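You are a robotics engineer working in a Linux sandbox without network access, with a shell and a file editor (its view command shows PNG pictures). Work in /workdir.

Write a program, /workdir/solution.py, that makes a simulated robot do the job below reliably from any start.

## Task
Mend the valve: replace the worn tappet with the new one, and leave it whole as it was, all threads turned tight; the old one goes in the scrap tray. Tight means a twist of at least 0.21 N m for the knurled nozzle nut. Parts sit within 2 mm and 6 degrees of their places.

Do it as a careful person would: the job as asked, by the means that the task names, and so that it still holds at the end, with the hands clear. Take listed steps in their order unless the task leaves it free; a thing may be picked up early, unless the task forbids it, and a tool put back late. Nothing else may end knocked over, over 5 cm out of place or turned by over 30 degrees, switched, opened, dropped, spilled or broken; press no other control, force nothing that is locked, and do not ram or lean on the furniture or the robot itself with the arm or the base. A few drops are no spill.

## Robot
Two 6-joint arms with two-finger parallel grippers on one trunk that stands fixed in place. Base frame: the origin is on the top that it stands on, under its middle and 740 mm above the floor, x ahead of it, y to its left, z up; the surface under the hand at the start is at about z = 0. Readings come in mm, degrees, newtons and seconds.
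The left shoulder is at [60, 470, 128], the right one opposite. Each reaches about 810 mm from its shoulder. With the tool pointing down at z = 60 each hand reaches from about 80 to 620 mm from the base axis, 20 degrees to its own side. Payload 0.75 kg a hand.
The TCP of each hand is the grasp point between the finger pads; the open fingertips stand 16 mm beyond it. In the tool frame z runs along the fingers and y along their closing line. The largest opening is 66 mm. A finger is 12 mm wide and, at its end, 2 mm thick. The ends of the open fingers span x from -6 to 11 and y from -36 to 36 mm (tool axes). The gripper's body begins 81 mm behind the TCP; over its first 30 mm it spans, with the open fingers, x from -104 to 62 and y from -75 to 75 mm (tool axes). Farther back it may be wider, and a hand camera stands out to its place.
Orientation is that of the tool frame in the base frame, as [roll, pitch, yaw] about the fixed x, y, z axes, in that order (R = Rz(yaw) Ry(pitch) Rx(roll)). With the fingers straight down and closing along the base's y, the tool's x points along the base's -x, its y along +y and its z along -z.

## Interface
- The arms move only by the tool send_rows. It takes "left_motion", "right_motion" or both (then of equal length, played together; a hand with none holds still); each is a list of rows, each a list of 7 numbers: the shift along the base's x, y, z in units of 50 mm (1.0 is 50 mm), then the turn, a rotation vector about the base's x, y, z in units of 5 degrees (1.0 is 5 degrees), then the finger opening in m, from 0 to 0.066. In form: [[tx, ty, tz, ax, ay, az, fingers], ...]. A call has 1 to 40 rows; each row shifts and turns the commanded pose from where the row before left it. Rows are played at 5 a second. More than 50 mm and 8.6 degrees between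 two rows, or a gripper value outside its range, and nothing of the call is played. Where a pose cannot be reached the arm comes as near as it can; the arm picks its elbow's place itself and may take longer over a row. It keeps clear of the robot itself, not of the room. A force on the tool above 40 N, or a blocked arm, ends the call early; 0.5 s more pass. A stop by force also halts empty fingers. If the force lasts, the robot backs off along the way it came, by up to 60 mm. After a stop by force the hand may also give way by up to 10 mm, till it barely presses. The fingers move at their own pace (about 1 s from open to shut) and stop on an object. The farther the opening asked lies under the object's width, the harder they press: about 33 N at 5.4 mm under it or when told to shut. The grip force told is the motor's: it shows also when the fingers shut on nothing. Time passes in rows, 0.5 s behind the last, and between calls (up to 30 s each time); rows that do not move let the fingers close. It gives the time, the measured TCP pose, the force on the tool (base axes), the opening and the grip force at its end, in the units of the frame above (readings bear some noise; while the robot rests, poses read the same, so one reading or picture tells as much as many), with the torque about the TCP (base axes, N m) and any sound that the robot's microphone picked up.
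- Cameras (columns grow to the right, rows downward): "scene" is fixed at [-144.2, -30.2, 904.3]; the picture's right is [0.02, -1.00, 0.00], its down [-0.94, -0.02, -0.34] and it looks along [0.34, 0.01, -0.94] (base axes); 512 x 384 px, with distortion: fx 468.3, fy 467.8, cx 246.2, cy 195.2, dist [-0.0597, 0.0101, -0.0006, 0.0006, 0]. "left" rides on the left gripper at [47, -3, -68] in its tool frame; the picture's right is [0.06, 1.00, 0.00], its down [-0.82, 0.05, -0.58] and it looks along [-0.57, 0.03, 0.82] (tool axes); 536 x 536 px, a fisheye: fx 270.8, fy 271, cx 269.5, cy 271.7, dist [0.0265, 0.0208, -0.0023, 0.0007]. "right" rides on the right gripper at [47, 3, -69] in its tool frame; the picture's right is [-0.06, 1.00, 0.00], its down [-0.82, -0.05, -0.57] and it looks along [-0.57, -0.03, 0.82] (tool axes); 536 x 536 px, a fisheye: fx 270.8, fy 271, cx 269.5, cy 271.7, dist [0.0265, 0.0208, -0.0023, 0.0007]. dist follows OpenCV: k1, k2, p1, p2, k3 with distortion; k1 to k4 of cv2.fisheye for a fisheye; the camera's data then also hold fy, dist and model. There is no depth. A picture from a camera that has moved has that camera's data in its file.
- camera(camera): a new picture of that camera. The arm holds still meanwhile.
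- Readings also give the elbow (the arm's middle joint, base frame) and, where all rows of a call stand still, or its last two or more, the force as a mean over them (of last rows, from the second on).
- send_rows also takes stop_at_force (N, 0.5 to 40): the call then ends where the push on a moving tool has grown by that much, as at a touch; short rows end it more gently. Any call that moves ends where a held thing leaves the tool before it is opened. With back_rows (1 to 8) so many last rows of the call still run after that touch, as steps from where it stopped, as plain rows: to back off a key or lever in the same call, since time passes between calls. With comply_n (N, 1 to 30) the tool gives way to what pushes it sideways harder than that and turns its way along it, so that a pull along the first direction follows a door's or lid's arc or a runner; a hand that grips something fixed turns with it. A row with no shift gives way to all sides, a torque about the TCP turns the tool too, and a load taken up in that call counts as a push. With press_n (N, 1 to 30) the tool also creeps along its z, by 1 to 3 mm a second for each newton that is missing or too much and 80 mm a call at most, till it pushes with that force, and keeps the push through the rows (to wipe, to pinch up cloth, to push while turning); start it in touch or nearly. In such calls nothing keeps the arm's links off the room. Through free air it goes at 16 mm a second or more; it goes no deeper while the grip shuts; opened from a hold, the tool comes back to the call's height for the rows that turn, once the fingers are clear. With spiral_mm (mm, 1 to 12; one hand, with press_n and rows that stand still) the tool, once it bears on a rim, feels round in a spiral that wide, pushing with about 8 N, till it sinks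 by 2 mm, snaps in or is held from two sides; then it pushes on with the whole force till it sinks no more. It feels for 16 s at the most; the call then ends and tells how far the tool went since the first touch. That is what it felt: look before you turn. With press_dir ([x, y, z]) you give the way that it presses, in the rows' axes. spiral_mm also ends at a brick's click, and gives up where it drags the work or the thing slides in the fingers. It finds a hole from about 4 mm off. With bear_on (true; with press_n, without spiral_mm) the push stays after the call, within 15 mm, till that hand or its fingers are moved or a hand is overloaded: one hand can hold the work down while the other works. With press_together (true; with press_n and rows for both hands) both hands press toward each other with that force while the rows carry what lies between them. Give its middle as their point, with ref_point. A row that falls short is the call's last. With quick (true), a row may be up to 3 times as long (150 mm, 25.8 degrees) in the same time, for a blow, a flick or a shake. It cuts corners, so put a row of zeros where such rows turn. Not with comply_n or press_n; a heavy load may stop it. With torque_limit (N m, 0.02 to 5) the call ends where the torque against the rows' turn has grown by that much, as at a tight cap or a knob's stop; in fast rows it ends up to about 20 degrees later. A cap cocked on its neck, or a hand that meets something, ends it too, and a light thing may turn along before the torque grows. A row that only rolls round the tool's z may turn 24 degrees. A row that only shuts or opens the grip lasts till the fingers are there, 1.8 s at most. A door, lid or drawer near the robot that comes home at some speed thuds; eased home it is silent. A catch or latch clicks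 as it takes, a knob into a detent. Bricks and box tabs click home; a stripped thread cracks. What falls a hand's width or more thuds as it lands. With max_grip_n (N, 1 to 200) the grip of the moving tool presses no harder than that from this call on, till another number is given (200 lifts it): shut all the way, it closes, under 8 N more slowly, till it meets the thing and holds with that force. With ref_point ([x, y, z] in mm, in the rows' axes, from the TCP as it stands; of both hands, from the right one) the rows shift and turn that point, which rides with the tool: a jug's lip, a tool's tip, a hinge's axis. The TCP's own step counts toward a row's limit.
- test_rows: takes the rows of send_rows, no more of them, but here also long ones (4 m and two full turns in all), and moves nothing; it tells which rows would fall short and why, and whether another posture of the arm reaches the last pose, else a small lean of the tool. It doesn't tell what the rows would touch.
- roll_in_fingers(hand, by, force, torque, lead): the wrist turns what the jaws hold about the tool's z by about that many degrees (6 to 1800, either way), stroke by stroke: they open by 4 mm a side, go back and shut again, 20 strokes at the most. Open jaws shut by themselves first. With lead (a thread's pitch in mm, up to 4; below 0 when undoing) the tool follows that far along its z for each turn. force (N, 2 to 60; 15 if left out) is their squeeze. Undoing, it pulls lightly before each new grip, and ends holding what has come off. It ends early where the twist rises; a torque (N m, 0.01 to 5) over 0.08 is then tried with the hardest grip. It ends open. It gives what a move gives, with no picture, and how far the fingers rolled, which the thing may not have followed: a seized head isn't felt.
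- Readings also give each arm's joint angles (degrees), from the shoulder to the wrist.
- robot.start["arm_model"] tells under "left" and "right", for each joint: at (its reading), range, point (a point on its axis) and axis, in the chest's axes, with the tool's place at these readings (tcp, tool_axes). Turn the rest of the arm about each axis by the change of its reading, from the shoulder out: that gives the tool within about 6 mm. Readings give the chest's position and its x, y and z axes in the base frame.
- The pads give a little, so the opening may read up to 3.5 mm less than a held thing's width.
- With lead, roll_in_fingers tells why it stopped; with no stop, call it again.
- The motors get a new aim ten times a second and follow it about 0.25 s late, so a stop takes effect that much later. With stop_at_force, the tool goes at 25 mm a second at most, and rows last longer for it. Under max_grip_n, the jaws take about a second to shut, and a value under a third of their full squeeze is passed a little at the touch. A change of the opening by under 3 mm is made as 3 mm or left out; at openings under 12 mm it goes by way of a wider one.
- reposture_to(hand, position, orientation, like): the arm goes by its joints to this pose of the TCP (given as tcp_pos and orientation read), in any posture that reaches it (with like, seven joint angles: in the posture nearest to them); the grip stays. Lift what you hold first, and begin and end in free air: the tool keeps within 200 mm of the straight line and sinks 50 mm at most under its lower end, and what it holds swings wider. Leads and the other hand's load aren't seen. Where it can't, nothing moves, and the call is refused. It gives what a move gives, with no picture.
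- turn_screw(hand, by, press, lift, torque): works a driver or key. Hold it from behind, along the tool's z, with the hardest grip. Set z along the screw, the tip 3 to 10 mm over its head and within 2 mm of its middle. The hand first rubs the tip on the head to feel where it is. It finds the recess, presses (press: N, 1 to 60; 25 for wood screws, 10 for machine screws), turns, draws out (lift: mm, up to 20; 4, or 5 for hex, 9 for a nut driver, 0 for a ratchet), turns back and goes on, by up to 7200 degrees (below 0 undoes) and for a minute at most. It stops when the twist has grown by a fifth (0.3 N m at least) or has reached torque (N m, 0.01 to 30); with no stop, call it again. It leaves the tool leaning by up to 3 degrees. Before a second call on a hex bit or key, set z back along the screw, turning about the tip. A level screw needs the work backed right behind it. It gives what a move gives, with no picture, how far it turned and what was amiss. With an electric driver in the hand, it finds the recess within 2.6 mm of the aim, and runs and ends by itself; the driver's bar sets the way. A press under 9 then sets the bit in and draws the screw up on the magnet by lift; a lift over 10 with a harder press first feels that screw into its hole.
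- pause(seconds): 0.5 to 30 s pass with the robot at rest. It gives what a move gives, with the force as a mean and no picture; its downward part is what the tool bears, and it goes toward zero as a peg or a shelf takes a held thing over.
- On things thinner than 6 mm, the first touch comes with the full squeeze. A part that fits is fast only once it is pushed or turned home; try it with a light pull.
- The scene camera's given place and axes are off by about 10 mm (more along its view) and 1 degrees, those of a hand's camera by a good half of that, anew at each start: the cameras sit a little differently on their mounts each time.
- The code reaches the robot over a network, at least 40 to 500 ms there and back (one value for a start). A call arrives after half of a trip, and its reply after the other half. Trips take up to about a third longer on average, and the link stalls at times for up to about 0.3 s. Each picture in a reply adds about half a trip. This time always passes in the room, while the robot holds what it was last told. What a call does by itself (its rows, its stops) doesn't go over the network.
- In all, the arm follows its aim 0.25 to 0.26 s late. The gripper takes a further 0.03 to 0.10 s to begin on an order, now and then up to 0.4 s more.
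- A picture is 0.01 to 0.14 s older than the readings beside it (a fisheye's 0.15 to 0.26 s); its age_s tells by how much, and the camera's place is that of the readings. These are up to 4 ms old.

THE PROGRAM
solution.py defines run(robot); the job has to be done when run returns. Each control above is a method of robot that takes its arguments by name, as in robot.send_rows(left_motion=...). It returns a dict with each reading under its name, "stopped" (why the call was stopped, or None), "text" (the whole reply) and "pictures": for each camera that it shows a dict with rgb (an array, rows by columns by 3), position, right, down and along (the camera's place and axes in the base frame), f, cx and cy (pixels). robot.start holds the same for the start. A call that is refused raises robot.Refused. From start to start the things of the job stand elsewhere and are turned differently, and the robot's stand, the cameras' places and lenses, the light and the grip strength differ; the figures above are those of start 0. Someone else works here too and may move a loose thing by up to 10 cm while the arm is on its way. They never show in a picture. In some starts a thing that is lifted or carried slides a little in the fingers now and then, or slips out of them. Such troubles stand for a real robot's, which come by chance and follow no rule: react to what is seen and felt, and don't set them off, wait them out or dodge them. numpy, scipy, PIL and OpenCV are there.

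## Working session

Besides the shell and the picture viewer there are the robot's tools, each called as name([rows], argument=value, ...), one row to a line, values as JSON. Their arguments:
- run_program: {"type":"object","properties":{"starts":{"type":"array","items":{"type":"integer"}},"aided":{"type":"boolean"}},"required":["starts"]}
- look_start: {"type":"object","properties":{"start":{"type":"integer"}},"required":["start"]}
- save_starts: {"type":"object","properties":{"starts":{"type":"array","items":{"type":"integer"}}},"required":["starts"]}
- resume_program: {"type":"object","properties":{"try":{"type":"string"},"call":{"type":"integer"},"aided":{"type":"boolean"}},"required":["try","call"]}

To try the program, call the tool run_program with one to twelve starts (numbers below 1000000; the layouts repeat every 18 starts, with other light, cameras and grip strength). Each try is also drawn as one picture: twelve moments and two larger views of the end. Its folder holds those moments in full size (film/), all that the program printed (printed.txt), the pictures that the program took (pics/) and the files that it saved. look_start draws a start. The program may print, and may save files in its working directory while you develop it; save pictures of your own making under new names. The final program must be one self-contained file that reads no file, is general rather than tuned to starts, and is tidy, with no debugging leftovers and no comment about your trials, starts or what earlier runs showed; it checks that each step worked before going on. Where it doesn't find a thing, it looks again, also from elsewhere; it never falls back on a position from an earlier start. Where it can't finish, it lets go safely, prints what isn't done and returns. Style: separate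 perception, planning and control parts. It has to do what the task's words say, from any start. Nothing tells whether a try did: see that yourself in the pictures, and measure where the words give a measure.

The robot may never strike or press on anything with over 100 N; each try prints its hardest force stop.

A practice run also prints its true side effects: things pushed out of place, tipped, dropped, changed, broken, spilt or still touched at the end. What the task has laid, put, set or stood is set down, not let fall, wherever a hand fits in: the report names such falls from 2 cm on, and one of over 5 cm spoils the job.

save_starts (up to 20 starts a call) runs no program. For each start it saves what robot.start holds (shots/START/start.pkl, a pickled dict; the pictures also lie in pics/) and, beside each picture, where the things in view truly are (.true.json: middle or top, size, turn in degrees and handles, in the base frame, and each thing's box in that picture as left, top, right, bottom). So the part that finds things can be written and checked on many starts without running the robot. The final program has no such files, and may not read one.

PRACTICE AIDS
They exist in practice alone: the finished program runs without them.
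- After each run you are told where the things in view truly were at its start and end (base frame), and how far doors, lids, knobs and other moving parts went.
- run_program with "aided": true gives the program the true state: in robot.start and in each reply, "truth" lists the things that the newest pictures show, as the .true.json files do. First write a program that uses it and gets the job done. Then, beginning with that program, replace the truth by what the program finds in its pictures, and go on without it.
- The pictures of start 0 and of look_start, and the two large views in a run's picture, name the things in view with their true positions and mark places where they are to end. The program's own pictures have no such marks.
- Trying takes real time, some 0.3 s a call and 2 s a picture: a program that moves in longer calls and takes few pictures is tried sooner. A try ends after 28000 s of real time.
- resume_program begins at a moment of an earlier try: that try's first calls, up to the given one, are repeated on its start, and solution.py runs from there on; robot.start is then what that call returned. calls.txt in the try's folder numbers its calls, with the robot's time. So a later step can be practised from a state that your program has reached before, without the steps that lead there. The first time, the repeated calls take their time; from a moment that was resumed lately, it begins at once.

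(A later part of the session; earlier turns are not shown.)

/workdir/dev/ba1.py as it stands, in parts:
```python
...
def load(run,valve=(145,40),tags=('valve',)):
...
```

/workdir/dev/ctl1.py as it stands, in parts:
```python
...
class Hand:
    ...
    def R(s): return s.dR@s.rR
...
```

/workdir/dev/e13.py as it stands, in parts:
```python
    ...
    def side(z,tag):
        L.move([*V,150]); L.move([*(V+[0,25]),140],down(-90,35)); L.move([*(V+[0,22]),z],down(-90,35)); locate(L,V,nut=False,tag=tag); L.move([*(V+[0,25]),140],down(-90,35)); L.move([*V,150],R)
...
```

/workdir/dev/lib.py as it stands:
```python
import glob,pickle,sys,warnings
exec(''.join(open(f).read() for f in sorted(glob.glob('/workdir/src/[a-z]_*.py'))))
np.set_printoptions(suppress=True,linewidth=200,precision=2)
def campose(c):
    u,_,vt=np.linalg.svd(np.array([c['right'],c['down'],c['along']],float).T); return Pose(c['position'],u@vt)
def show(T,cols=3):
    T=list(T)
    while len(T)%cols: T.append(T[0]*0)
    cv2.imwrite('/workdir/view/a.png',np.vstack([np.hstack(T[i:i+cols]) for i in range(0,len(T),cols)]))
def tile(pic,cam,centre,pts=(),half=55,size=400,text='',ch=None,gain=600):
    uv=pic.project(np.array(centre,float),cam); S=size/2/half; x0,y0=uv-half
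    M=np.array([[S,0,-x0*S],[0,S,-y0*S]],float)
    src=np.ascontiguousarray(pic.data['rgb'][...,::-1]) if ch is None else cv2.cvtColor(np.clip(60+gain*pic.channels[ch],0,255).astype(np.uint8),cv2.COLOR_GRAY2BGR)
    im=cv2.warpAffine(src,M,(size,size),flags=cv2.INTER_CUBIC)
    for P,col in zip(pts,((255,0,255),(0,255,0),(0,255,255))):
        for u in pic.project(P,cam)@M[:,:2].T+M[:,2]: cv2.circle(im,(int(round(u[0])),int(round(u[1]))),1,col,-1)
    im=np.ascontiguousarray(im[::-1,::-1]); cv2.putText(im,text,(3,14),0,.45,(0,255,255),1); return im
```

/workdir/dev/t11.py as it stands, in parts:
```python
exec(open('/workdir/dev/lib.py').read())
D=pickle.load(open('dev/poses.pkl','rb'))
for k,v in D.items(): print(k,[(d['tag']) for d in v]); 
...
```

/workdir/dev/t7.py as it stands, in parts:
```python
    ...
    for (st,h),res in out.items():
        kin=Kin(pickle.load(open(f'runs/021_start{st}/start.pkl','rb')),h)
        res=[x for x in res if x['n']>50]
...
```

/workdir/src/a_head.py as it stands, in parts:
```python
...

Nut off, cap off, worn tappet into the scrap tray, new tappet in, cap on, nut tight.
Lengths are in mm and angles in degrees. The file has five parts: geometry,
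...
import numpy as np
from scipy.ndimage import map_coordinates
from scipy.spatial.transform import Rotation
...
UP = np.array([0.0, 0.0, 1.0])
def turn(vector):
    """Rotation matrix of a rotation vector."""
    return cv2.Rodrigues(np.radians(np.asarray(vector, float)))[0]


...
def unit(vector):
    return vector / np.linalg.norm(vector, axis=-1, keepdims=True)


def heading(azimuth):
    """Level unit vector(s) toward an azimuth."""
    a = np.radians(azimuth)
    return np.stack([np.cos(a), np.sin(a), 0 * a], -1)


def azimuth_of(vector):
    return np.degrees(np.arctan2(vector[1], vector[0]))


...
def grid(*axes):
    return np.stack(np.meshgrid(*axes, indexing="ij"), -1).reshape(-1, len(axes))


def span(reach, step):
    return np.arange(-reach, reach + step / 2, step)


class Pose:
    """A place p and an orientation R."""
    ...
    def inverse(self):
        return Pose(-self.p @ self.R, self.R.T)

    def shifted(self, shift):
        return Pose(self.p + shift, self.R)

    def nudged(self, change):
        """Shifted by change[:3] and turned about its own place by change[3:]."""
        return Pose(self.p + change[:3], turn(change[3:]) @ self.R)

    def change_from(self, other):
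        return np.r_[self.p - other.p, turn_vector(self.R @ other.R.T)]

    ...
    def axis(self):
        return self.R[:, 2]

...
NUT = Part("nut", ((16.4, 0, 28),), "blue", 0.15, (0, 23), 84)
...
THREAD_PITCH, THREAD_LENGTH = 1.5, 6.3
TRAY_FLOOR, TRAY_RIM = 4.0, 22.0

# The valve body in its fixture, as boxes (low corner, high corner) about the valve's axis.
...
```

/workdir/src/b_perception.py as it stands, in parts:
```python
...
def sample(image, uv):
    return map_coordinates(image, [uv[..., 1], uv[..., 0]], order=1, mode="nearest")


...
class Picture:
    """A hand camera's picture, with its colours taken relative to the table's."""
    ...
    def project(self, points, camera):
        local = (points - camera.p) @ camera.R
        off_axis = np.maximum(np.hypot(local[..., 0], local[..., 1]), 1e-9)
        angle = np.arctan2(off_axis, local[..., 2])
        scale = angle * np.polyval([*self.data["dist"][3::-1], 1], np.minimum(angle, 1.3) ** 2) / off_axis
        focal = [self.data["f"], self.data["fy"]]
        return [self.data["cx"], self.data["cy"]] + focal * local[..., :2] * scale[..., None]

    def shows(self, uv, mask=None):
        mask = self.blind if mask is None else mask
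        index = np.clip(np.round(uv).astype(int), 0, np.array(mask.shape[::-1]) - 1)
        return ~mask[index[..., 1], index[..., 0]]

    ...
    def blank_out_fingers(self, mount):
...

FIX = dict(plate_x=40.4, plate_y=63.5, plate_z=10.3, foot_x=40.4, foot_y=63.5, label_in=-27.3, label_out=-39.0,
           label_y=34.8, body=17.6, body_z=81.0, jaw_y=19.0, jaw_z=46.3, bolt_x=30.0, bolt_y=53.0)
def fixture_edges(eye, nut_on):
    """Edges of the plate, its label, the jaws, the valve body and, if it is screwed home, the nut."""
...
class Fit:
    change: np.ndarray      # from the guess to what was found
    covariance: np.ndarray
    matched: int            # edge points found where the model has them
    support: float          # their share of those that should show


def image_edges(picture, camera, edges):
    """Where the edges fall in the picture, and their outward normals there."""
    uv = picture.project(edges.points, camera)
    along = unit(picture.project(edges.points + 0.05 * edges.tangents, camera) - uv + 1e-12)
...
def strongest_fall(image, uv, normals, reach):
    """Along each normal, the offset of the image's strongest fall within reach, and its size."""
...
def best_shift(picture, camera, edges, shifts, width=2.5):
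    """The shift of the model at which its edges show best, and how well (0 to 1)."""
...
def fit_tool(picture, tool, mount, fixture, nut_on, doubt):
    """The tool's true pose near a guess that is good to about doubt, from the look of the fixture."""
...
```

View /workdir/view/a.png

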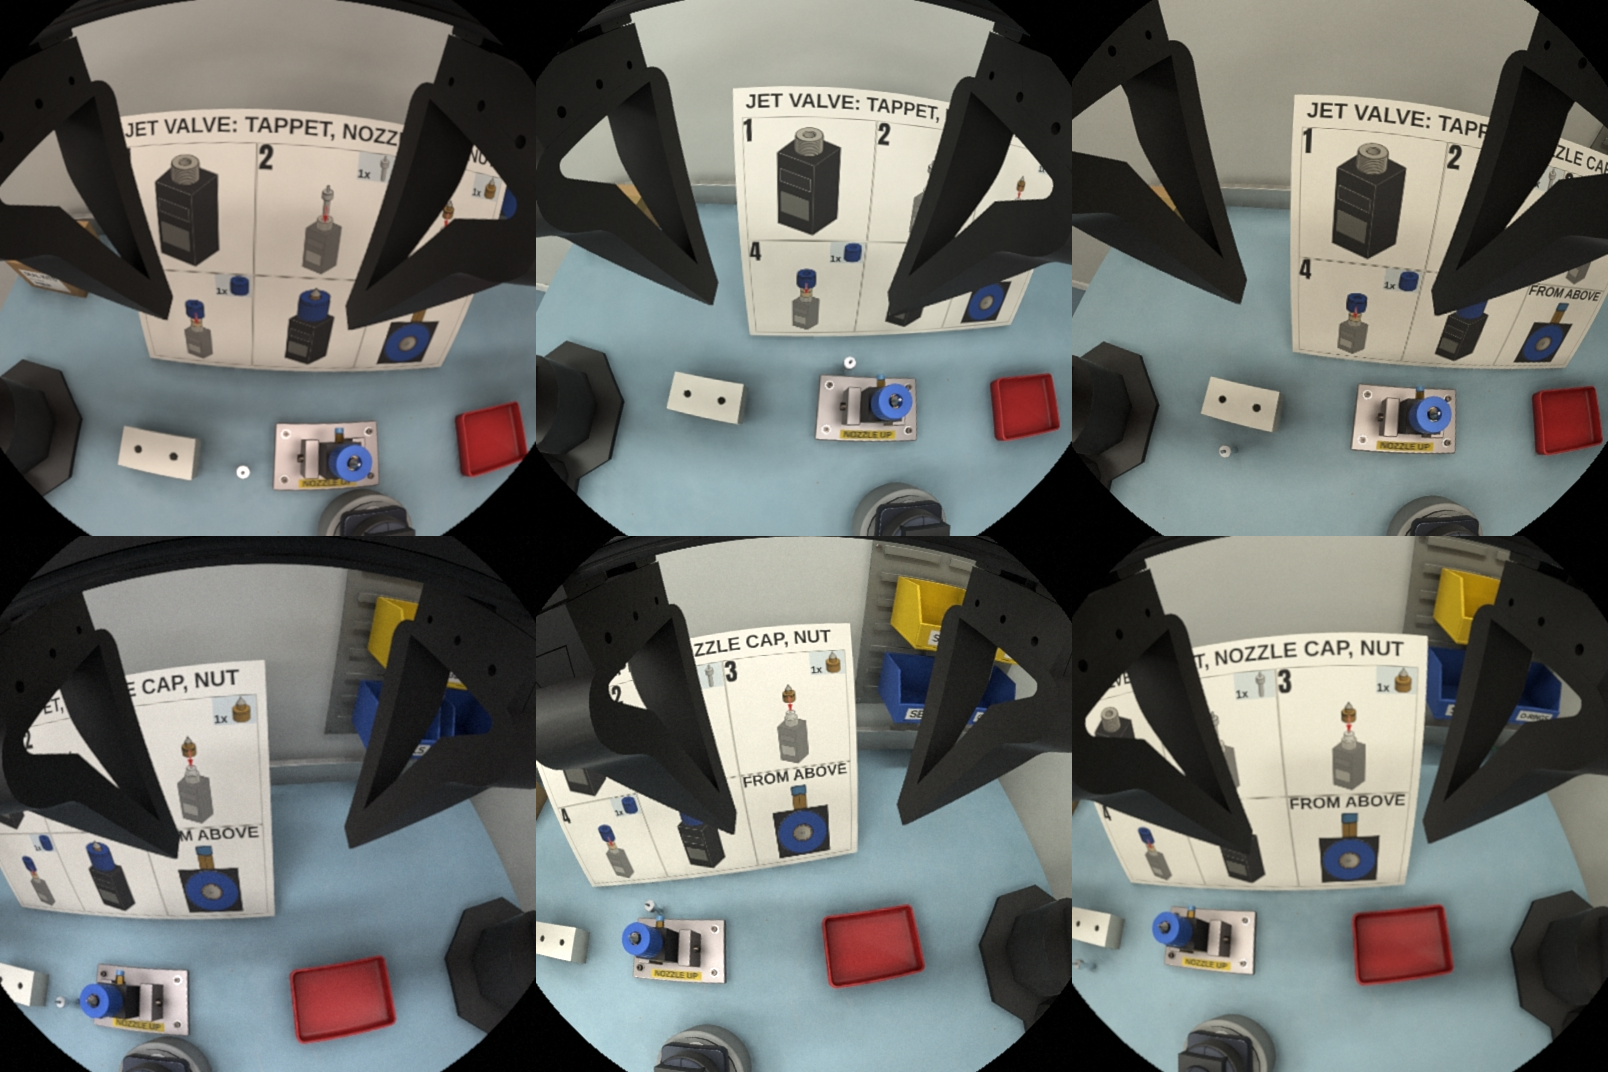

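```bash
cd /workdir; cat > src/c_finders.py <<'E'


# ------------------------------------------------------------------ finding things

class TopView:
    """A picture redrawn as the map of a level plane."""

    def __init__(self, picture, z, centre=(160, 0), reach=(220, 420), step=2.0):
        self.picture, self.step = picture, step
        xs, ys = (middle + span(half, step) for middle, half in zip(centre, reach))
        self.points = grid(xs, ys, [z]).reshape(len(xs), len(ys), 3)
        self.uv = picture.project(self.points, picture.camera)
        self.shown = picture.shows(self.uv)

    def __getitem__(self, channel):
        return sample(self.picture.channels[channel], self.uv)

    def disc(self, radius):
        size = 2 * int(round(radius / self.step)) + 1
        return cv2.getStructuringElement(cv2.MORPH_ELLIPSE, (size, size))

    def blobs(self, mask, radius, gaps=0):
        """The mask's patches that hold a disc of this radius, as points, the largest first."""
        mask = cv2.morphologyEx((mask & self.shown).astype(np.uint8), cv2.MORPH_CLOSE, self.disc(gaps))
        count, labels = cv2.connectedComponents(cv2.morphologyEx(mask, cv2.MORPH_OPEN, self.disc(radius)))
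        return sorted((self.points[labels == k] for k in range(1, count)), key=len, reverse=True)

    def bare(self):
        """Where the bare table shows."""
        return self.shown & (np.abs(self["warm"]) < 0.06) & (self["red"] < 0.06) & (self["dark"] < -0.4)


@dataclass
class Box:
    """A box about its pose, with half its size along each axis."""
    pose: Pose
    half: np.ndarray

    @classmethod
    def around(cls, points, height):
        """The standing box around these points, with x along its longer side."""
        middle, size, angle = cv2.minAreaRect(points[:, :2].astype(np.float32))
        yaw = angle + 90 * (size[1] > size[0])
        return cls(Pose((*middle, height / 2), turn(yaw * UP)), np.array([max(size), min(size), height]) / 2)

    def distance(self, points):
        beyond = np.abs(self.pose.inverse() @ points) - self.half
        return np.linalg.norm(np.maximum(beyond, 0), axis=-1) + np.minimum(beyond.max(-1), 0)


def find_fixture(picture, tool, mount):
    """The tool's pose in the fixture's frame, and the fit; sought under every blue thing of the nut's size."""
    picture.camera = tool @ mount
    view = TopView(picture, NUT.seat + NUT.length)
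    guesses = []
    for blob in view.blobs(view["blue"] > 0.3, 8, 8)[:8]:
        for yaw in range(0, 360, 8):
            fixture = Pose(blob.mean(0) * [1, 1, 0], turn(yaw * UP))
            camera = fixture.inverse() @ picture.camera
            shift, score = best_shift(picture, camera, fixture_edges(camera.p, True)[::2],
                                      grid(span(18, 3), span(18, 3), [0]), 3.5)
            guesses.append((score, fixture @ Pose(shift)))
    best = None
    for _, fixture in sorted(guesses, key=lambda guess: -guess[0])[:4]:
        fit = fit_tool(picture, tool, mount, fixture, True, 9)
        if fit.sound and (best is None or fit.matched > best[1].matched):
            best = fixture.inverse() @ tool.nudged(fit.change), fit
    return best


def find_tray(picture):
    """The red tray, if all of it shows."""
    view = TopView(picture, TRAY_RIM)
    for blob in view.blobs(view["red"] > 0.25, 10, 4):
        tray = Box.around(blob, TRAY_RIM)
        if np.abs(tray.half[:2] - TRAY_HALF).max() < 7:
            return tray
    return None


def find_block(picture, fixture):
    """The white block that the spare tappets come in."""
    view = TopView(picture, BLOCK_TOP)
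    for blob in view.blobs((view["warm"] > 0.06) & (view["red"] < 0.2) & (view["dark"] < -0.6), 12, 8):
        block = Box.around(blob, BLOCK_TOP)
        if block.half[0] < 65 and block.half[1] < 45 and np.linalg.norm((block.pose.p - fixture.p)[:2]) > 70:
            return block
    return None


def find_leaflet(pictures):
    """The standing leaflet, from the line where its paper meets the table."""
    feet = []
    for picture in pictures:
        view = TopView(picture, 0, (330, 0), (220, 420))
        paper = cv2.morphologyEx(((view["warm"] > 0.06) & (view["red"] < 0.2) & view.shown).astype(np.uint8),
                                 cv2.MORPH_OPEN, view.disc(6)) > 0
        bare = view.bare()
        feet.append(view.points[4:-6][bare[:-10] & paper[4:-6] & ~paper[3:-7] & paper[10:]])
    feet = np.concatenate(feet)
    best = feet[:0]
    for yaw in span(30, 1):
        depth = feet @ heading(yaw)
        for line in np.arange(110, 500, 2):
            near = np.abs(depth - line) < 4
            if near.sum() > len(best):
                best, facing = feet[near], yaw
    if len(best) < 90:
        return None
    foot = Pose(best.mean(0), turn(facing * UP) @ turn([0, LEAFLET_LEAN, 0]))
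    return Box(foot @ Pose((20, 0, LEAFLET_HALF[2])), np.array(LEAFLET_HALF))
E
python3 - <<'E'
import re
p='/workdir/src/a_head.py'; s=open(p).read()
s=s.replace("TRAY_FLOOR, TRAY_RIM = 4.0, 22.0\n","TRAY_FLOOR, TRAY_RIM, TRAY_HALF = 4.0, 22.0, (60, 45)\nBLOCK_TOP = 34.0\nLEAFLET_LEAN, LEAFLET_HALF = 25.0, (20, 300, 150)\n")
open(p,'w').write(s)
p='/workdir/src/b_perception.py'; s=open(p).read()
s=s.replace("""    support: float          # their share of those that should show
""","""    support: float          # their share of those that should show

    @property
    def sound(self):
        return self.matched > 60 and self.support > 0.55
""")
open(p,'w').write(s)
E
cat > dev/t12.py <<'E'
exec(open('/workdir/dev/lib.py').read())
import time
D=pickle.load(open('dev/poses.pkl','rb')); T=[]
for st in (1,2,4,7,10,12,16,24):
    P=[];seen=[];read=[]; t0=time.time()
    for h in ('left','right'):
        d=D[st,h][0]; p=Picture(d['c'],d['gap']); p.mount=Pose(**d['mount']); p.blank_out_fingers(p.mount)
        tool=Pose(d['rp'],d['rR']); s,f=find_fixture(p,tool,p.mount); P.append(p); seen.append(s); read.append(tool)
        print('  ',f.matched,round(f.support,2),(Pose(d['V'])@s).change_from(Pose(**d['tool'])))
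    yaw=azimuth_of(read[0].p-read[1].p)-azimuth_of(seen[0].p-seen[1].p); R=turn(yaw*UP)
    F=Pose((read[0].p+read[1].p-R@(seen[0].p+seen[1].p))/2*[1,1,0],R)
    for p,s in zip(P,seen): p.camera=F@s@p.mount
    tr=d['truth']; print(st,'fix',F.p-d['V'],round(yaw,1),round(time.time()-t0,1))
    f=lambda b:None if b is None else (b.pose.p.round(),round(azimuth_of(b.pose.R[:,0])),b.half.round())
    print('   tray',[f(find_tray(p)) for p in P],tr['scrap tray']['centre'])
    print('   block',[f(find_block(p,F)) for p in P],tr['tappet block']['centre'])
    b=find_leaflet(P); foot=b.pose@[-20,0,-150]; l=tr['leaflet']; print('   leaf',foot,azimuth_of(b.pose.R[:,0]).round(),l['yaw']+90,(foot-l['centre'])@heading(l['yaw']+90))
    if st in(1,7,10,16):
      for p in P:
        v=TopView(p,0); im=np.stack([sample(p.data['rgb'][...,k],v.uv) for k in (2,1,0)],-1); im[v.bare()]//=2; im[~v.shown]=0; T.append(cv2.resize(np.ascontiguousarray(im[::-1,::-1]),None,fx=1.5,fy=1.5))
show(T,2)
E
python3 dev/t12.py
```

```text
   144 0.8 [-144.36 -163.49    0.32    0.36    0.03 -179.99]
   141 0.82 [-159.24  330.64   -0.07    0.51   -0.43 -179.74]
1 fix [-1.09  4.7   0.  ] 178.3 0.8
   tray [(array([  80., -194.,   11.]), 90, array([64., 42., 11.])), (array([  76., -206.,   11.]), 88, array([61., 45., 11.]))] [85.0, -210.0, 11.0]
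   block [(array([ 89., 240.,  17.]), 90, array([48., 25., 17.])), None] [85.0, 240.0, 17.0]
   leaf [204.33  85.95   0.  ] -2.0 0.0 -97.66917293233087
   156 0.87 [-0.04 -0.08 -0.03  0.02 -0.01  0.01]
   133 0.8 [ 0.09 -0.21 -0.01  0.04  0.01  0.02]
2 fix [7.44 7.43 0.  ] -4.3 0.5
   tray [(array([ 124., -190.,   11.]), 86, array([64., 45., 11.])), (array([ 120., -202.,   11.]), 85, array([61., 46., 11.]))] [135.0, -210.0, 11.0]
   block [(array([157., 245.,  17.]), 86, array([46., 25., 17.])), (array([279.,  21.,  17.]), 90, array([41., 21., 17.]))] [135.0, 240.0, 17.0]
   leaf [273.68  86.63   0.  ] 1.0 5.0 -84.73141347353258
   156 0.87 [-0.74  0.08  0.25  0.03  0.    0.38]
   147 0.84 [-0.22  0.    0.04 -0.01 -0.02 -0.05]
4 fix [ 6.08 -6.1  -0.  ] -0.9 0.5
   tray [(array([ 138., -204.,   11.]), 90, array([64., 44., 11.])), (array([ 134., -216.,   11.]), 88, array([61., 45., 11.]))] [135.0, -210.0, 11.0]
   block [(array([143., 231.,  17.]), 90, array([47., 25., 17.])), (array([146., 203.,  17.]), 90, array([47., 24., 17.]))] [135.0, 240.0, 17.0]
   leaf [232.03  15.37   0.  ] -4.0 -2.0 -90.27443699259354
   156 0.83 [ 0.02 -0.02 -0.    0.    0.   -0.  ]
   151 0.88 [-0.1   0.08  0.01 -0.02 -0.   -0.03]
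7 fix [-1.7  -0.74  0.  ] 0.9 0.8
   tray [(array([ 136., -199.,   11.]), 90, array([63., 44., 11.])), (array([ 136., -210.,   11.]), 90, array([60., 44., 11.]))] [135.0, -210.0, 11.0]
   block [(array([130., 235.,  17.]), 92, array([47., 25., 17.])), (array([131., 214.,  17.]), 90, array([48., 25., 17.]))] [135.0, 240.0, 17.0]
   leaf [215.92  -8.63   0.  ] 1.0 0.0 -97.08040201005025
   157 0.87 [-0.01 -0.03 -0.    0.01 -0.    0.  ]
   137 0.79 [-0.7  -0.04  0.06 -0.02 -0.02 -0.21]
10 fix [1.07 2.74 0.  ] -1.1 0.5
   tray [(array([ 132., -196.,   11.]), 90, array([64., 44., 11.])), (array([ 129., -207.,   11.]), 88, array([61., 45., 11.]))] [135.0, -210.0, 11.0]
   block [(array([139., 240.,  17.]), 90, array([46., 25., 17.])), (array([141., 219.,  17.]), 90, array([47., 25., 17.]))] [135.0, 240.0, 17.0]
   leaf [251.14  -1.11   0.  ] 4.0 5.0 -95.94079559639104
   150 0.83 [ 0.25 -0.02 -0.03 -0.02  0.01 -0.13]
   144 0.83 [-0.01  0.05 -0.   -0.01 -0.   -0.  ]
12 fix [-3.56 -2.88  0.  ] 1.6 0.5
   tray [(array([ 138., -201.,   11.]), 90, array([65., 44., 11.])), (array([ 135., -214.,   11.]), 90, array([60., 45., 11.]))] [135.0, -210.0, 11.0]
   block [(array([125., 233.,  17.]), 90, array([47., 25., 17.])), (array([128., 208.,  17.]), 90, array([42., 24., 17.]))] [135.0, 240.0, 17.0]
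   leaf [247.25 119.41   0.  ] 6.0 4.0 -101.8249750464589
   162 0.86 [-0.03  0.01  0.   -0.   -0.    0.01]
   146 0.82 [ 0.11 -0.13  0.    0.03  0.    0.04]
16 fix [-1.18 -0.21 -0.  ] -1.2 0.6
   tray [(array([ 128., -199.,   11.]), 90, array([65., 44., 11.])), (array([ 127., -210.,   11.]), 90, array([60., 45., 11.]))] [135.0, -210.0, 11.0]
   block [(array([138., 237.,  17.]), 90, array([45., 24., 17.])), (array([141., 198.,  17.]), 72, array([34., 22., 17.]))] [135.0, 240.0, 17.0]
   leaf [248.33 -27.61   0.  ] -6.0 -5.0 -98.6795408152602
   145 0.81 [-141.28 -172.42    0.65    0.57    0.05 -179.84]
   135 0.82 [-163.43  357.13   -0.16    0.46   -0.28 -179.85]
24 fix [-0.02  8.37  0.  ] 177.8 0.7
   tray [(array([  77., -190.,   11.]), 90, array([64., 43., 11.])), (array([  74., -202.,   11.]), 88, array([60., 45., 11.]))] [85.0, -210.0, 11.0]
   block [(array([ 91., 244.,  17.]), 90, array([48., 25., 17.])), (array([100., 192.,  17.]), 45, array([17., 14., 17.]))] [85.0, 240.0, 17.0]
   leaf [190.83  28.03   0.  ] -1.0 1.0 -98.88884382987443
```

```bash
cd /workdir; cat > src/d_arm_model.py <<'E'


# ------------------------------------------------------------------ where the hands truly are

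JOINTS = [0, 1, 3, 4, 5, 6]


class Kinematics:
    """One arm's joints, as its readings have them."""

    def __init__(self, start, side):
        model, chest = start["arm_model"][side], np.array(start["chest position"])
        self.home = np.array(model["at"])[JOINTS]
        self.range = np.array(model["range"])[JOINTS]
        self.points = np.array(model["point"])[JOINTS] + chest
        self.axes = unit(np.array(model["axis"])[JOINTS])
        self.tool = Pose(model["tcp"] + chest, Rotation.from_matrix(np.transpose(model["tool_axes"])).as_matrix())

    def forward(self, q):
        """The tool's pose, and its change for a degree of each joint."""
        link, axes, points = Pose(), [], []
        for axis, point, angle in zip(self.axes, self.points, q - self.home):
            axes.append(link.R @ axis)
            points.append(link @ point)
            R = turn(axis * angle)
            link = link @ Pose(point - R @ point, R)
        tool = link @ self.tool
        return tool, np.vstack([np.radians(np.cross(axes, tool.p - np.array(points))).T, np.transpose(axes)])

    def inverse(self, goal, q):
        """The joint angles for a pose, near q."""
        for _ in range(40):
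            tool, slope = self.forward(q)
            step = np.linalg.solve(slope, goal.change_from(tool))
            q = q + step / max(1, np.abs(step).max() / 20)
            if np.abs(step).max() < 1e-3:
                break
        return q


class PoseError:
    """How the tool's true pose differs from its reading: a Gaussian process over what the camera has seen."""

    def __init__(self, kinematics):
        self.kinematics, self.sightings, self.weights = kinematics, [], None

    def describe(self, q):
        """The tool's place, and how joint offsets, sag, the arm's footing and the tool's mount would move it."""
        tool, slope = self.kinematics.forward(q)
        sag = slope[:, 1:3] * np.degrees(slope[2, 1:3]) / 400
        footing = np.block([[3 * np.eye(3), 0.5 * np.radians(np.cross(np.eye(3), tool.p)).T],
                            [np.zeros((3, 3)), 0.5 * np.eye(3)]])
        mount = np.kron(np.diag([TS, TR]), tool.R)
        return np.r_[tool.p, LR * tool.R.ravel()], np.hstack([slope * JS, sag * SG, footing, mount])

    @staticmethod
    def kernel(a, b):
        nearness = np.exp(-0.5 * np.sum((a[0] - b[0]) ** 2) / LL ** 2)
        return a[1] @ b[1].T + nearness * np.diag([LP] * 3 + [LA] * 3) ** 2

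    def add(self, q, error, covariance):
        self.sightings.append((self.describe(q), error, covariance))
        states, errors, covariances = zip(*self.sightings)
        matrix = np.block([[self.kernel(a, b) for b in states] for a in states]) + block_diag(*covariances)
        self.weights = np.linalg.solve(matrix, np.concatenate(errors))

    def __call__(self, q):
        if not self.sightings:
            return np.zeros(6)
        state = self.describe(q)
        return np.hstack([self.kernel(state, other) for other, _, _ in self.sightings]) @ self.weights
TS,TR,LR,JS,SG,LL,LP,LA=1.5,.5,40,np.array([1.5,1.5,1.5,2,2,2]),1.,120,1.,.25
E
sed -i 's/^from scipy.ndimage import map_coordinates/from scipy.linalg import block_diag\nfrom scipy.ndimage import map_coordinates/' src/a_head.py
python3 - <<'E'
import pickle
s=pickle.load(open('/workdir/runs/021_start1/start.pkl','rb')); print(s['arm_model']['left'])
E
cat > dev/t13.py <<'E'
exec(open('/workdir/dev/lib.py').read())
from scipy.optimize import least_squares
D=pickle.load(open('dev/poses.pkl','rb'))
for st in (1,2,4,7,10,12,16,24):
    S=pickle.load(open(f'runs/021_start{st}/start.pkl','rb')); W=[]
    for h in ('left','right'):
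        d=D[st,h][0]; E=PoseError(Kinematics(S,h)); s=E.describe(d['q']); W.append((np.linalg.inv(np.linalg.cholesky(E.kernel(s,s)+d['C'])),Pose(**d['tool']),Pose(d['rp'],d['rR']),d['V']))
    def res(x): return np.concatenate([L@(Pose(V+[x[0],x[1],0],turn(x[2]*UP))@t.shifted(-V)).change_from(r) for L,t,r,V in W])
    o=least_squares(res,np.zeros(3)); print(st,o.x,2*o.cost,[t.change_from(r).round(1) for L,t,r,V in W])
E
python3 dev/t13.py
```

```text
{'at': [49.09, 0.55, 0.01, 68.84, 0.0, 111.49, 48.96], 'range': [[-175.0, 175.0], [-104.0, 70.0], [0.0, 0.0], [2.0, 178.0], [-175.0, 175.0], [-105.0, 126.0], [-175.0, 175.0]], 'point': [[60.0, 470.0, -48.0], [60.0, 470.0, 0.0], [60.0, 470.0, 0.0], [100.9, 422.8, 299.4], [223.5, 281.3, 369.8], [284.8, 210.6, 405.0], [283.7, 211.8, 300.3]], 'axis': [[0.0, 0.0, -1.0], [0.7557, 0.6549, 0.0], [0.0, 0.0, 0.0], [0.7557, 0.6549, 0.0], [-0.613, 0.7073, -0.352], [0.7557, 0.6549, 0.0001], [0.01, -0.0117, 0.9999]], 'slides': [False, False, False, False, False, False, False], 'tcp': [282.9, 212.9, 205.3], 'tool_axes': [[-1.0, 0.0013, 0.0092], [0.0014, 0.9999, 0.0117], [-0.0092, 0.0117, -0.9999]]}
1 [ 2.53 -1.23  0.21] 2.4646949518317123 [array([-2. , -8.9, -3.6, -1.1, -0.4, -0.4]), array([ 3.9,  4.9,  2.6, -0.1, -2.2, -1.1])]
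2 [ 4.46 -1.78 -2.11] 8.698231887406894 [array([-12.9, -14.1,  -1.4,  -4.2,   1.7,   0.5]), array([ 5.2,  2.3,  1.2, -2.5, -2.9,  3. ])]
4 [-4.59 -6.66 -0.57] 11.041577983217774 [array([-6.9,  7.4,  0.2, -1.3,  6.4,  0.5]), array([-3.1,  5.3,  2.2,  0.2,  0.3,  2.5])]
7 [ 0.02 -0.6  -1.32] 2.329969020573192 [array([ 3. , -2.2, -2.5,  0. ,  0.6,  3.6]), array([-0.8,  2.8,  2.4, -0.5,  1.4,  0.4])]
10 [ 2.67 -1.34 -0.2 ] 2.8869329531890213 [array([-2.7, -5.4, -2.6, -1. ,  0.9,  1.8]), array([ 2.8,  1. ,  2. , -1. ,  0. , -2.4])]
12 [-5.67 -3.28  1.27] 2.1961623213487043 [array([ 6. ,  0.1, -3.7,  1.2, -1. , -3.4]), array([-1.2,  3.9,  2. , -0.6, -0.3,  0.8])]
16 [-1.8  -3.04 -0.97] 3.2218394958591823 [array([-0.7,  1.1, -2.8, -0.1,  2.5,  2.4]), array([ 4.8,  0.6,  3.7, -1.6, -0.9,  0.2])]
24 [-4.47  4.14 -2.  ] 2.72383542792432 [array([-4.4, -3.8, -2.2, -1. ,  2.2,  1.5]), array([ 5.5, -6.7,  0.6, -1.5,  1.9,  2.1])]
```

```bash
cd /workdir; cat > dev/ba2.py <<'E'
exec(open('/workdir/dev/lib.py').read())
D=pickle.load(open('dev/poses.pkl','rb'))
keys=['plate_x','plate_y','plate_z','foot_x','foot_y','label_in','label_out','label_y','body','body_z','jaw_y','jaw_z']
chs=['warm','yellow','dark','blue']; px=np.zeros(4); usepx=len(sys.argv)>1
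real_hidden=hidden
G=[]
for (st,h),E in D.items():
    S=pickle.load(open(f'runs/021_start{st}/start.pkl','rb')); M=PoseError(Kinematics(S,h)); V=[]
    for d in E:
        if d['n']<60 or d['sup']<.55: continue
        p=Picture(d['c'],d['gap'],d['table']); m=Pose(**d['mount']); p.blank_out_fingers(m)
        V.append(dict(p=p,m=m,tool=Pose(**d['tool']),read=Pose(d['rp'],d['rR']),F=Pose(d['V']),s=M.describe(d['q']),tag=d['tag']))
    K=np.block([[M.kernel(a['s'],b['s']) for b in V] for a in V]); G.append((V,np.linalg.inv(K)))
n=len(keys)+4
for it in range(5):
    H=np.eye(n)*np.r_[np.ones(len(keys))*.25,np.ones(4)*(1 if usepx else 1e8)]; g=np.zeros(n); back=[]; cost=0; gp=0; cnt=0
    for V,Ki in G:
        A=Ki.copy(); e=np.concatenate([v['tool'].change_from(v['read']) for v in V]); b=Ki@e; gp+=e@b; B=np.zeros((len(b),n))
        for i,v in enumerate(V):
            cam=lambda c:v['F'].inverse()@v['tool'].nudged(c)@v['m']; c0=cam(np.zeros(6)); p=v['p']
            store=[]; hidden=lambda *a:(store.append(real_hidden(*a)),store[0])[1]
            ed=fixture_edges(c0.p,True); hidden=lambda *a:store[0]
            uv,nr=image_edges(p,c0,ed); ok=p.shows(uv); ob=uv.copy(); ci=np.array([chs.index(c) for c in ed.channels])
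            for k,name in enumerate(chs):
                m=ci==k; off,fall=strongest_fall(p.channels[name],uv[m],nr[m],2); ob[m]+=off[:,None]*nr[m]; ok[m]&=fall>LEAST_CONTRAST[name]
            res=lambda P,c:(((p.project(P,c)-ob)*nr).sum(1)+px[ci])[ok]
            r=res(ed.points,c0); Jp=np.stack([(res(ed.points,cam(.01*s))-r)/.01 for s in np.eye(6)],1); Jt=np.zeros((len(r),n))
            for k,key in enumerate(keys):
                FIX[key]+=1e-3; e2=fixture_edges(c0.p,True); FIX[key]-=1e-3
                if len(e2.points)==len(ed.points): Jt[:,k]=(res(e2.points,c0)-r)/1e-3
            Jt[np.arange(len(r)),len(keys)+ci[ok]]=1
            w=1/(4*(.4**2+r**2)); s=slice(6*i,6*i+6); cost+=np.log1p((r/.4)**2).sum(); cnt+=len(r)
            A[s,s]+=Jp.T*w@Jp; b[s]+=Jp.T*w@r; B[s]=Jp.T*w@Jt; H+=Jt.T*w@Jt; g+=Jt.T*w@r
        Ai=np.linalg.inv(A); H-=B.T@Ai@B; g-=B.T@Ai@b; back.append((Ai,B,b))
    dt=-np.linalg.solve(H,g)
    for k,key in enumerate(keys): FIX[key]+=dt[k]
    px+=dt[len(keys):]
    for (V,_),(Ai,B,b) in zip(G,back):
        dp=-Ai@(b+B@dt)
        for i,v in enumerate(V): v['tool']=v['tool'].nudged(dp[6*i:6*i+6])
    print(it,round(cost/cnt,4),round(gp),sum(len(V) for V,_ in G)*6,{k:round(float(FIX[k]),2) for k in keys},px)
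E
python3 dev/ba2.py; python3 dev/ba2.py px
```

```text
0 0.7389 16558 774 {'plate_x': 40.76, 'plate_y': 64.14, 'plate_z': 10.26, 'foot_x': 40.69, 'foot_y': 62.77, 'label_in': -27.32, 'label_out': -39.37, 'label_y': 34.86, 'body': 17.71, 'body_z': 80.7, 'jaw_y': 19.38, 'jaw_z': 49.0} [-0.  0.  0.  0.]
1 0.6806 727 774 {'plate_x': 40.94, 'plate_y': 64.28, 'plate_z': 10.32, 'foot_x': 40.78, 'foot_y': 62.62, 'label_in': -27.25, 'label_out': -39.46, 'label_y': 34.87, 'body': 17.74, 'body_z': 80.58, 'jaw_y': 19.37, 'jaw_z': 48.66} [-0.  0.  0.  0.]
2 0.6424 453 774 {'plate_x': 41.08, 'plate_y': 64.34, 'plate_z': 10.33, 'foot_x': 40.84, 'foot_y': 62.54, 'label_in': -27.17, 'label_out': -39.46, 'label_y': 34.87, 'body': 17.74, 'body_z': 80.55, 'jaw_y': 19.39, 'jaw_z': 48.64} [-0.  0.  0.  0.]
3 0.6159 388 774 {'plate_x': 41.19, 'plate_y': 64.36, 'plate_z': 10.34, 'foot_x': 40.88, 'foot_y': 62.52, 'label_in': -27.09, 'label_out': -39.43, 'label_y': 34.88, 'body': 17.74, 'body_z': 80.55, 'jaw_y': 19.4, 'jaw_z': 48.66} [-0.  0.  0.  0.]
4 0.5965 364 774 {'plate_x': 41.27, 'plate_y': 64.37, 'plate_z': 10.34, 'foot_x': 40.9, 'foot_y': 62.52, 'label_in': -27.05, 'label_out': -39.39, 'label_y': 34.88, 'body': 17.74, 'body_z': 80.55, 'jaw_y': 19.41, 'jaw_z': 48.68} [-0.  0.  0.  0.]
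0 0.7389 16558 774 {'plate_x': 41.92, 'plate_y': 65.39, 'plate_z': 9.78, 'foot_x': 41.91, 'foot_y': 64.35, 'label_in': -28.17, 'label_out': -39.03, 'label_y': 34.44, 'body': 17.76, 'body_z': 80.46, 'jaw_y': 19.5, 'jaw_z': 48.98} [-0.82  0.66  0.13  0.24]
1 0.6066 740 774 {'plate_x': 42.42, 'plate_y': 65.77, 'plate_z': 9.98, 'foot_x': 42.31, 'foot_y': 64.51, 'label_in': -28.17, 'label_out': -38.92, 'label_y': 34.29, 'body': 17.78, 'body_z': 80.39, 'jaw_y': 19.47, 'jaw_z': 48.51} [-1.16  0.79  0.11  0.21]
2 0.5388 497 774 {'plate_x': 42.58, 'plate_y': 65.83, 'plate_z': 10.12, 'foot_x': 42.4, 'foot_y': 64.51, 'label_in': -28.11, 'label_out': -38.82, 'label_y': 34.22, 'body': 17.79, 'body_z': 80.4, 'jaw_y': 19.5, 'jaw_z': 48.5} [-1.25  0.84  0.07  0.17]
3 0.5067 420 774 {'plate_x': 42.63, 'plate_y': 65.8, 'plate_z': 10.18, 'foot_x': 42.4, 'foot_y': 64.52, 'label_in': -28.05, 'label_out': -38.76, 'label_y': 34.19, 'body': 17.8, 'body_z': 80.43, 'jaw_y': 19.52, 'jaw_z': 48.53} [-1.25  0.85  0.04  0.16]
4 0.4937 392 774 {'plate_x': 42.62, 'plate_y': 65.76, 'plate_z': 10.22, 'foot_x': 42.37, 'foot_y': 64.51, 'label_in': -28.01, 'label_out': -38.73, 'label_y': 34.18, 'body': 17.8, 'body_z': 80.44, 'jaw_y': 19.53, 'jaw_z': 48.55} [-1.22  0.85  0.03  0.15]
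```

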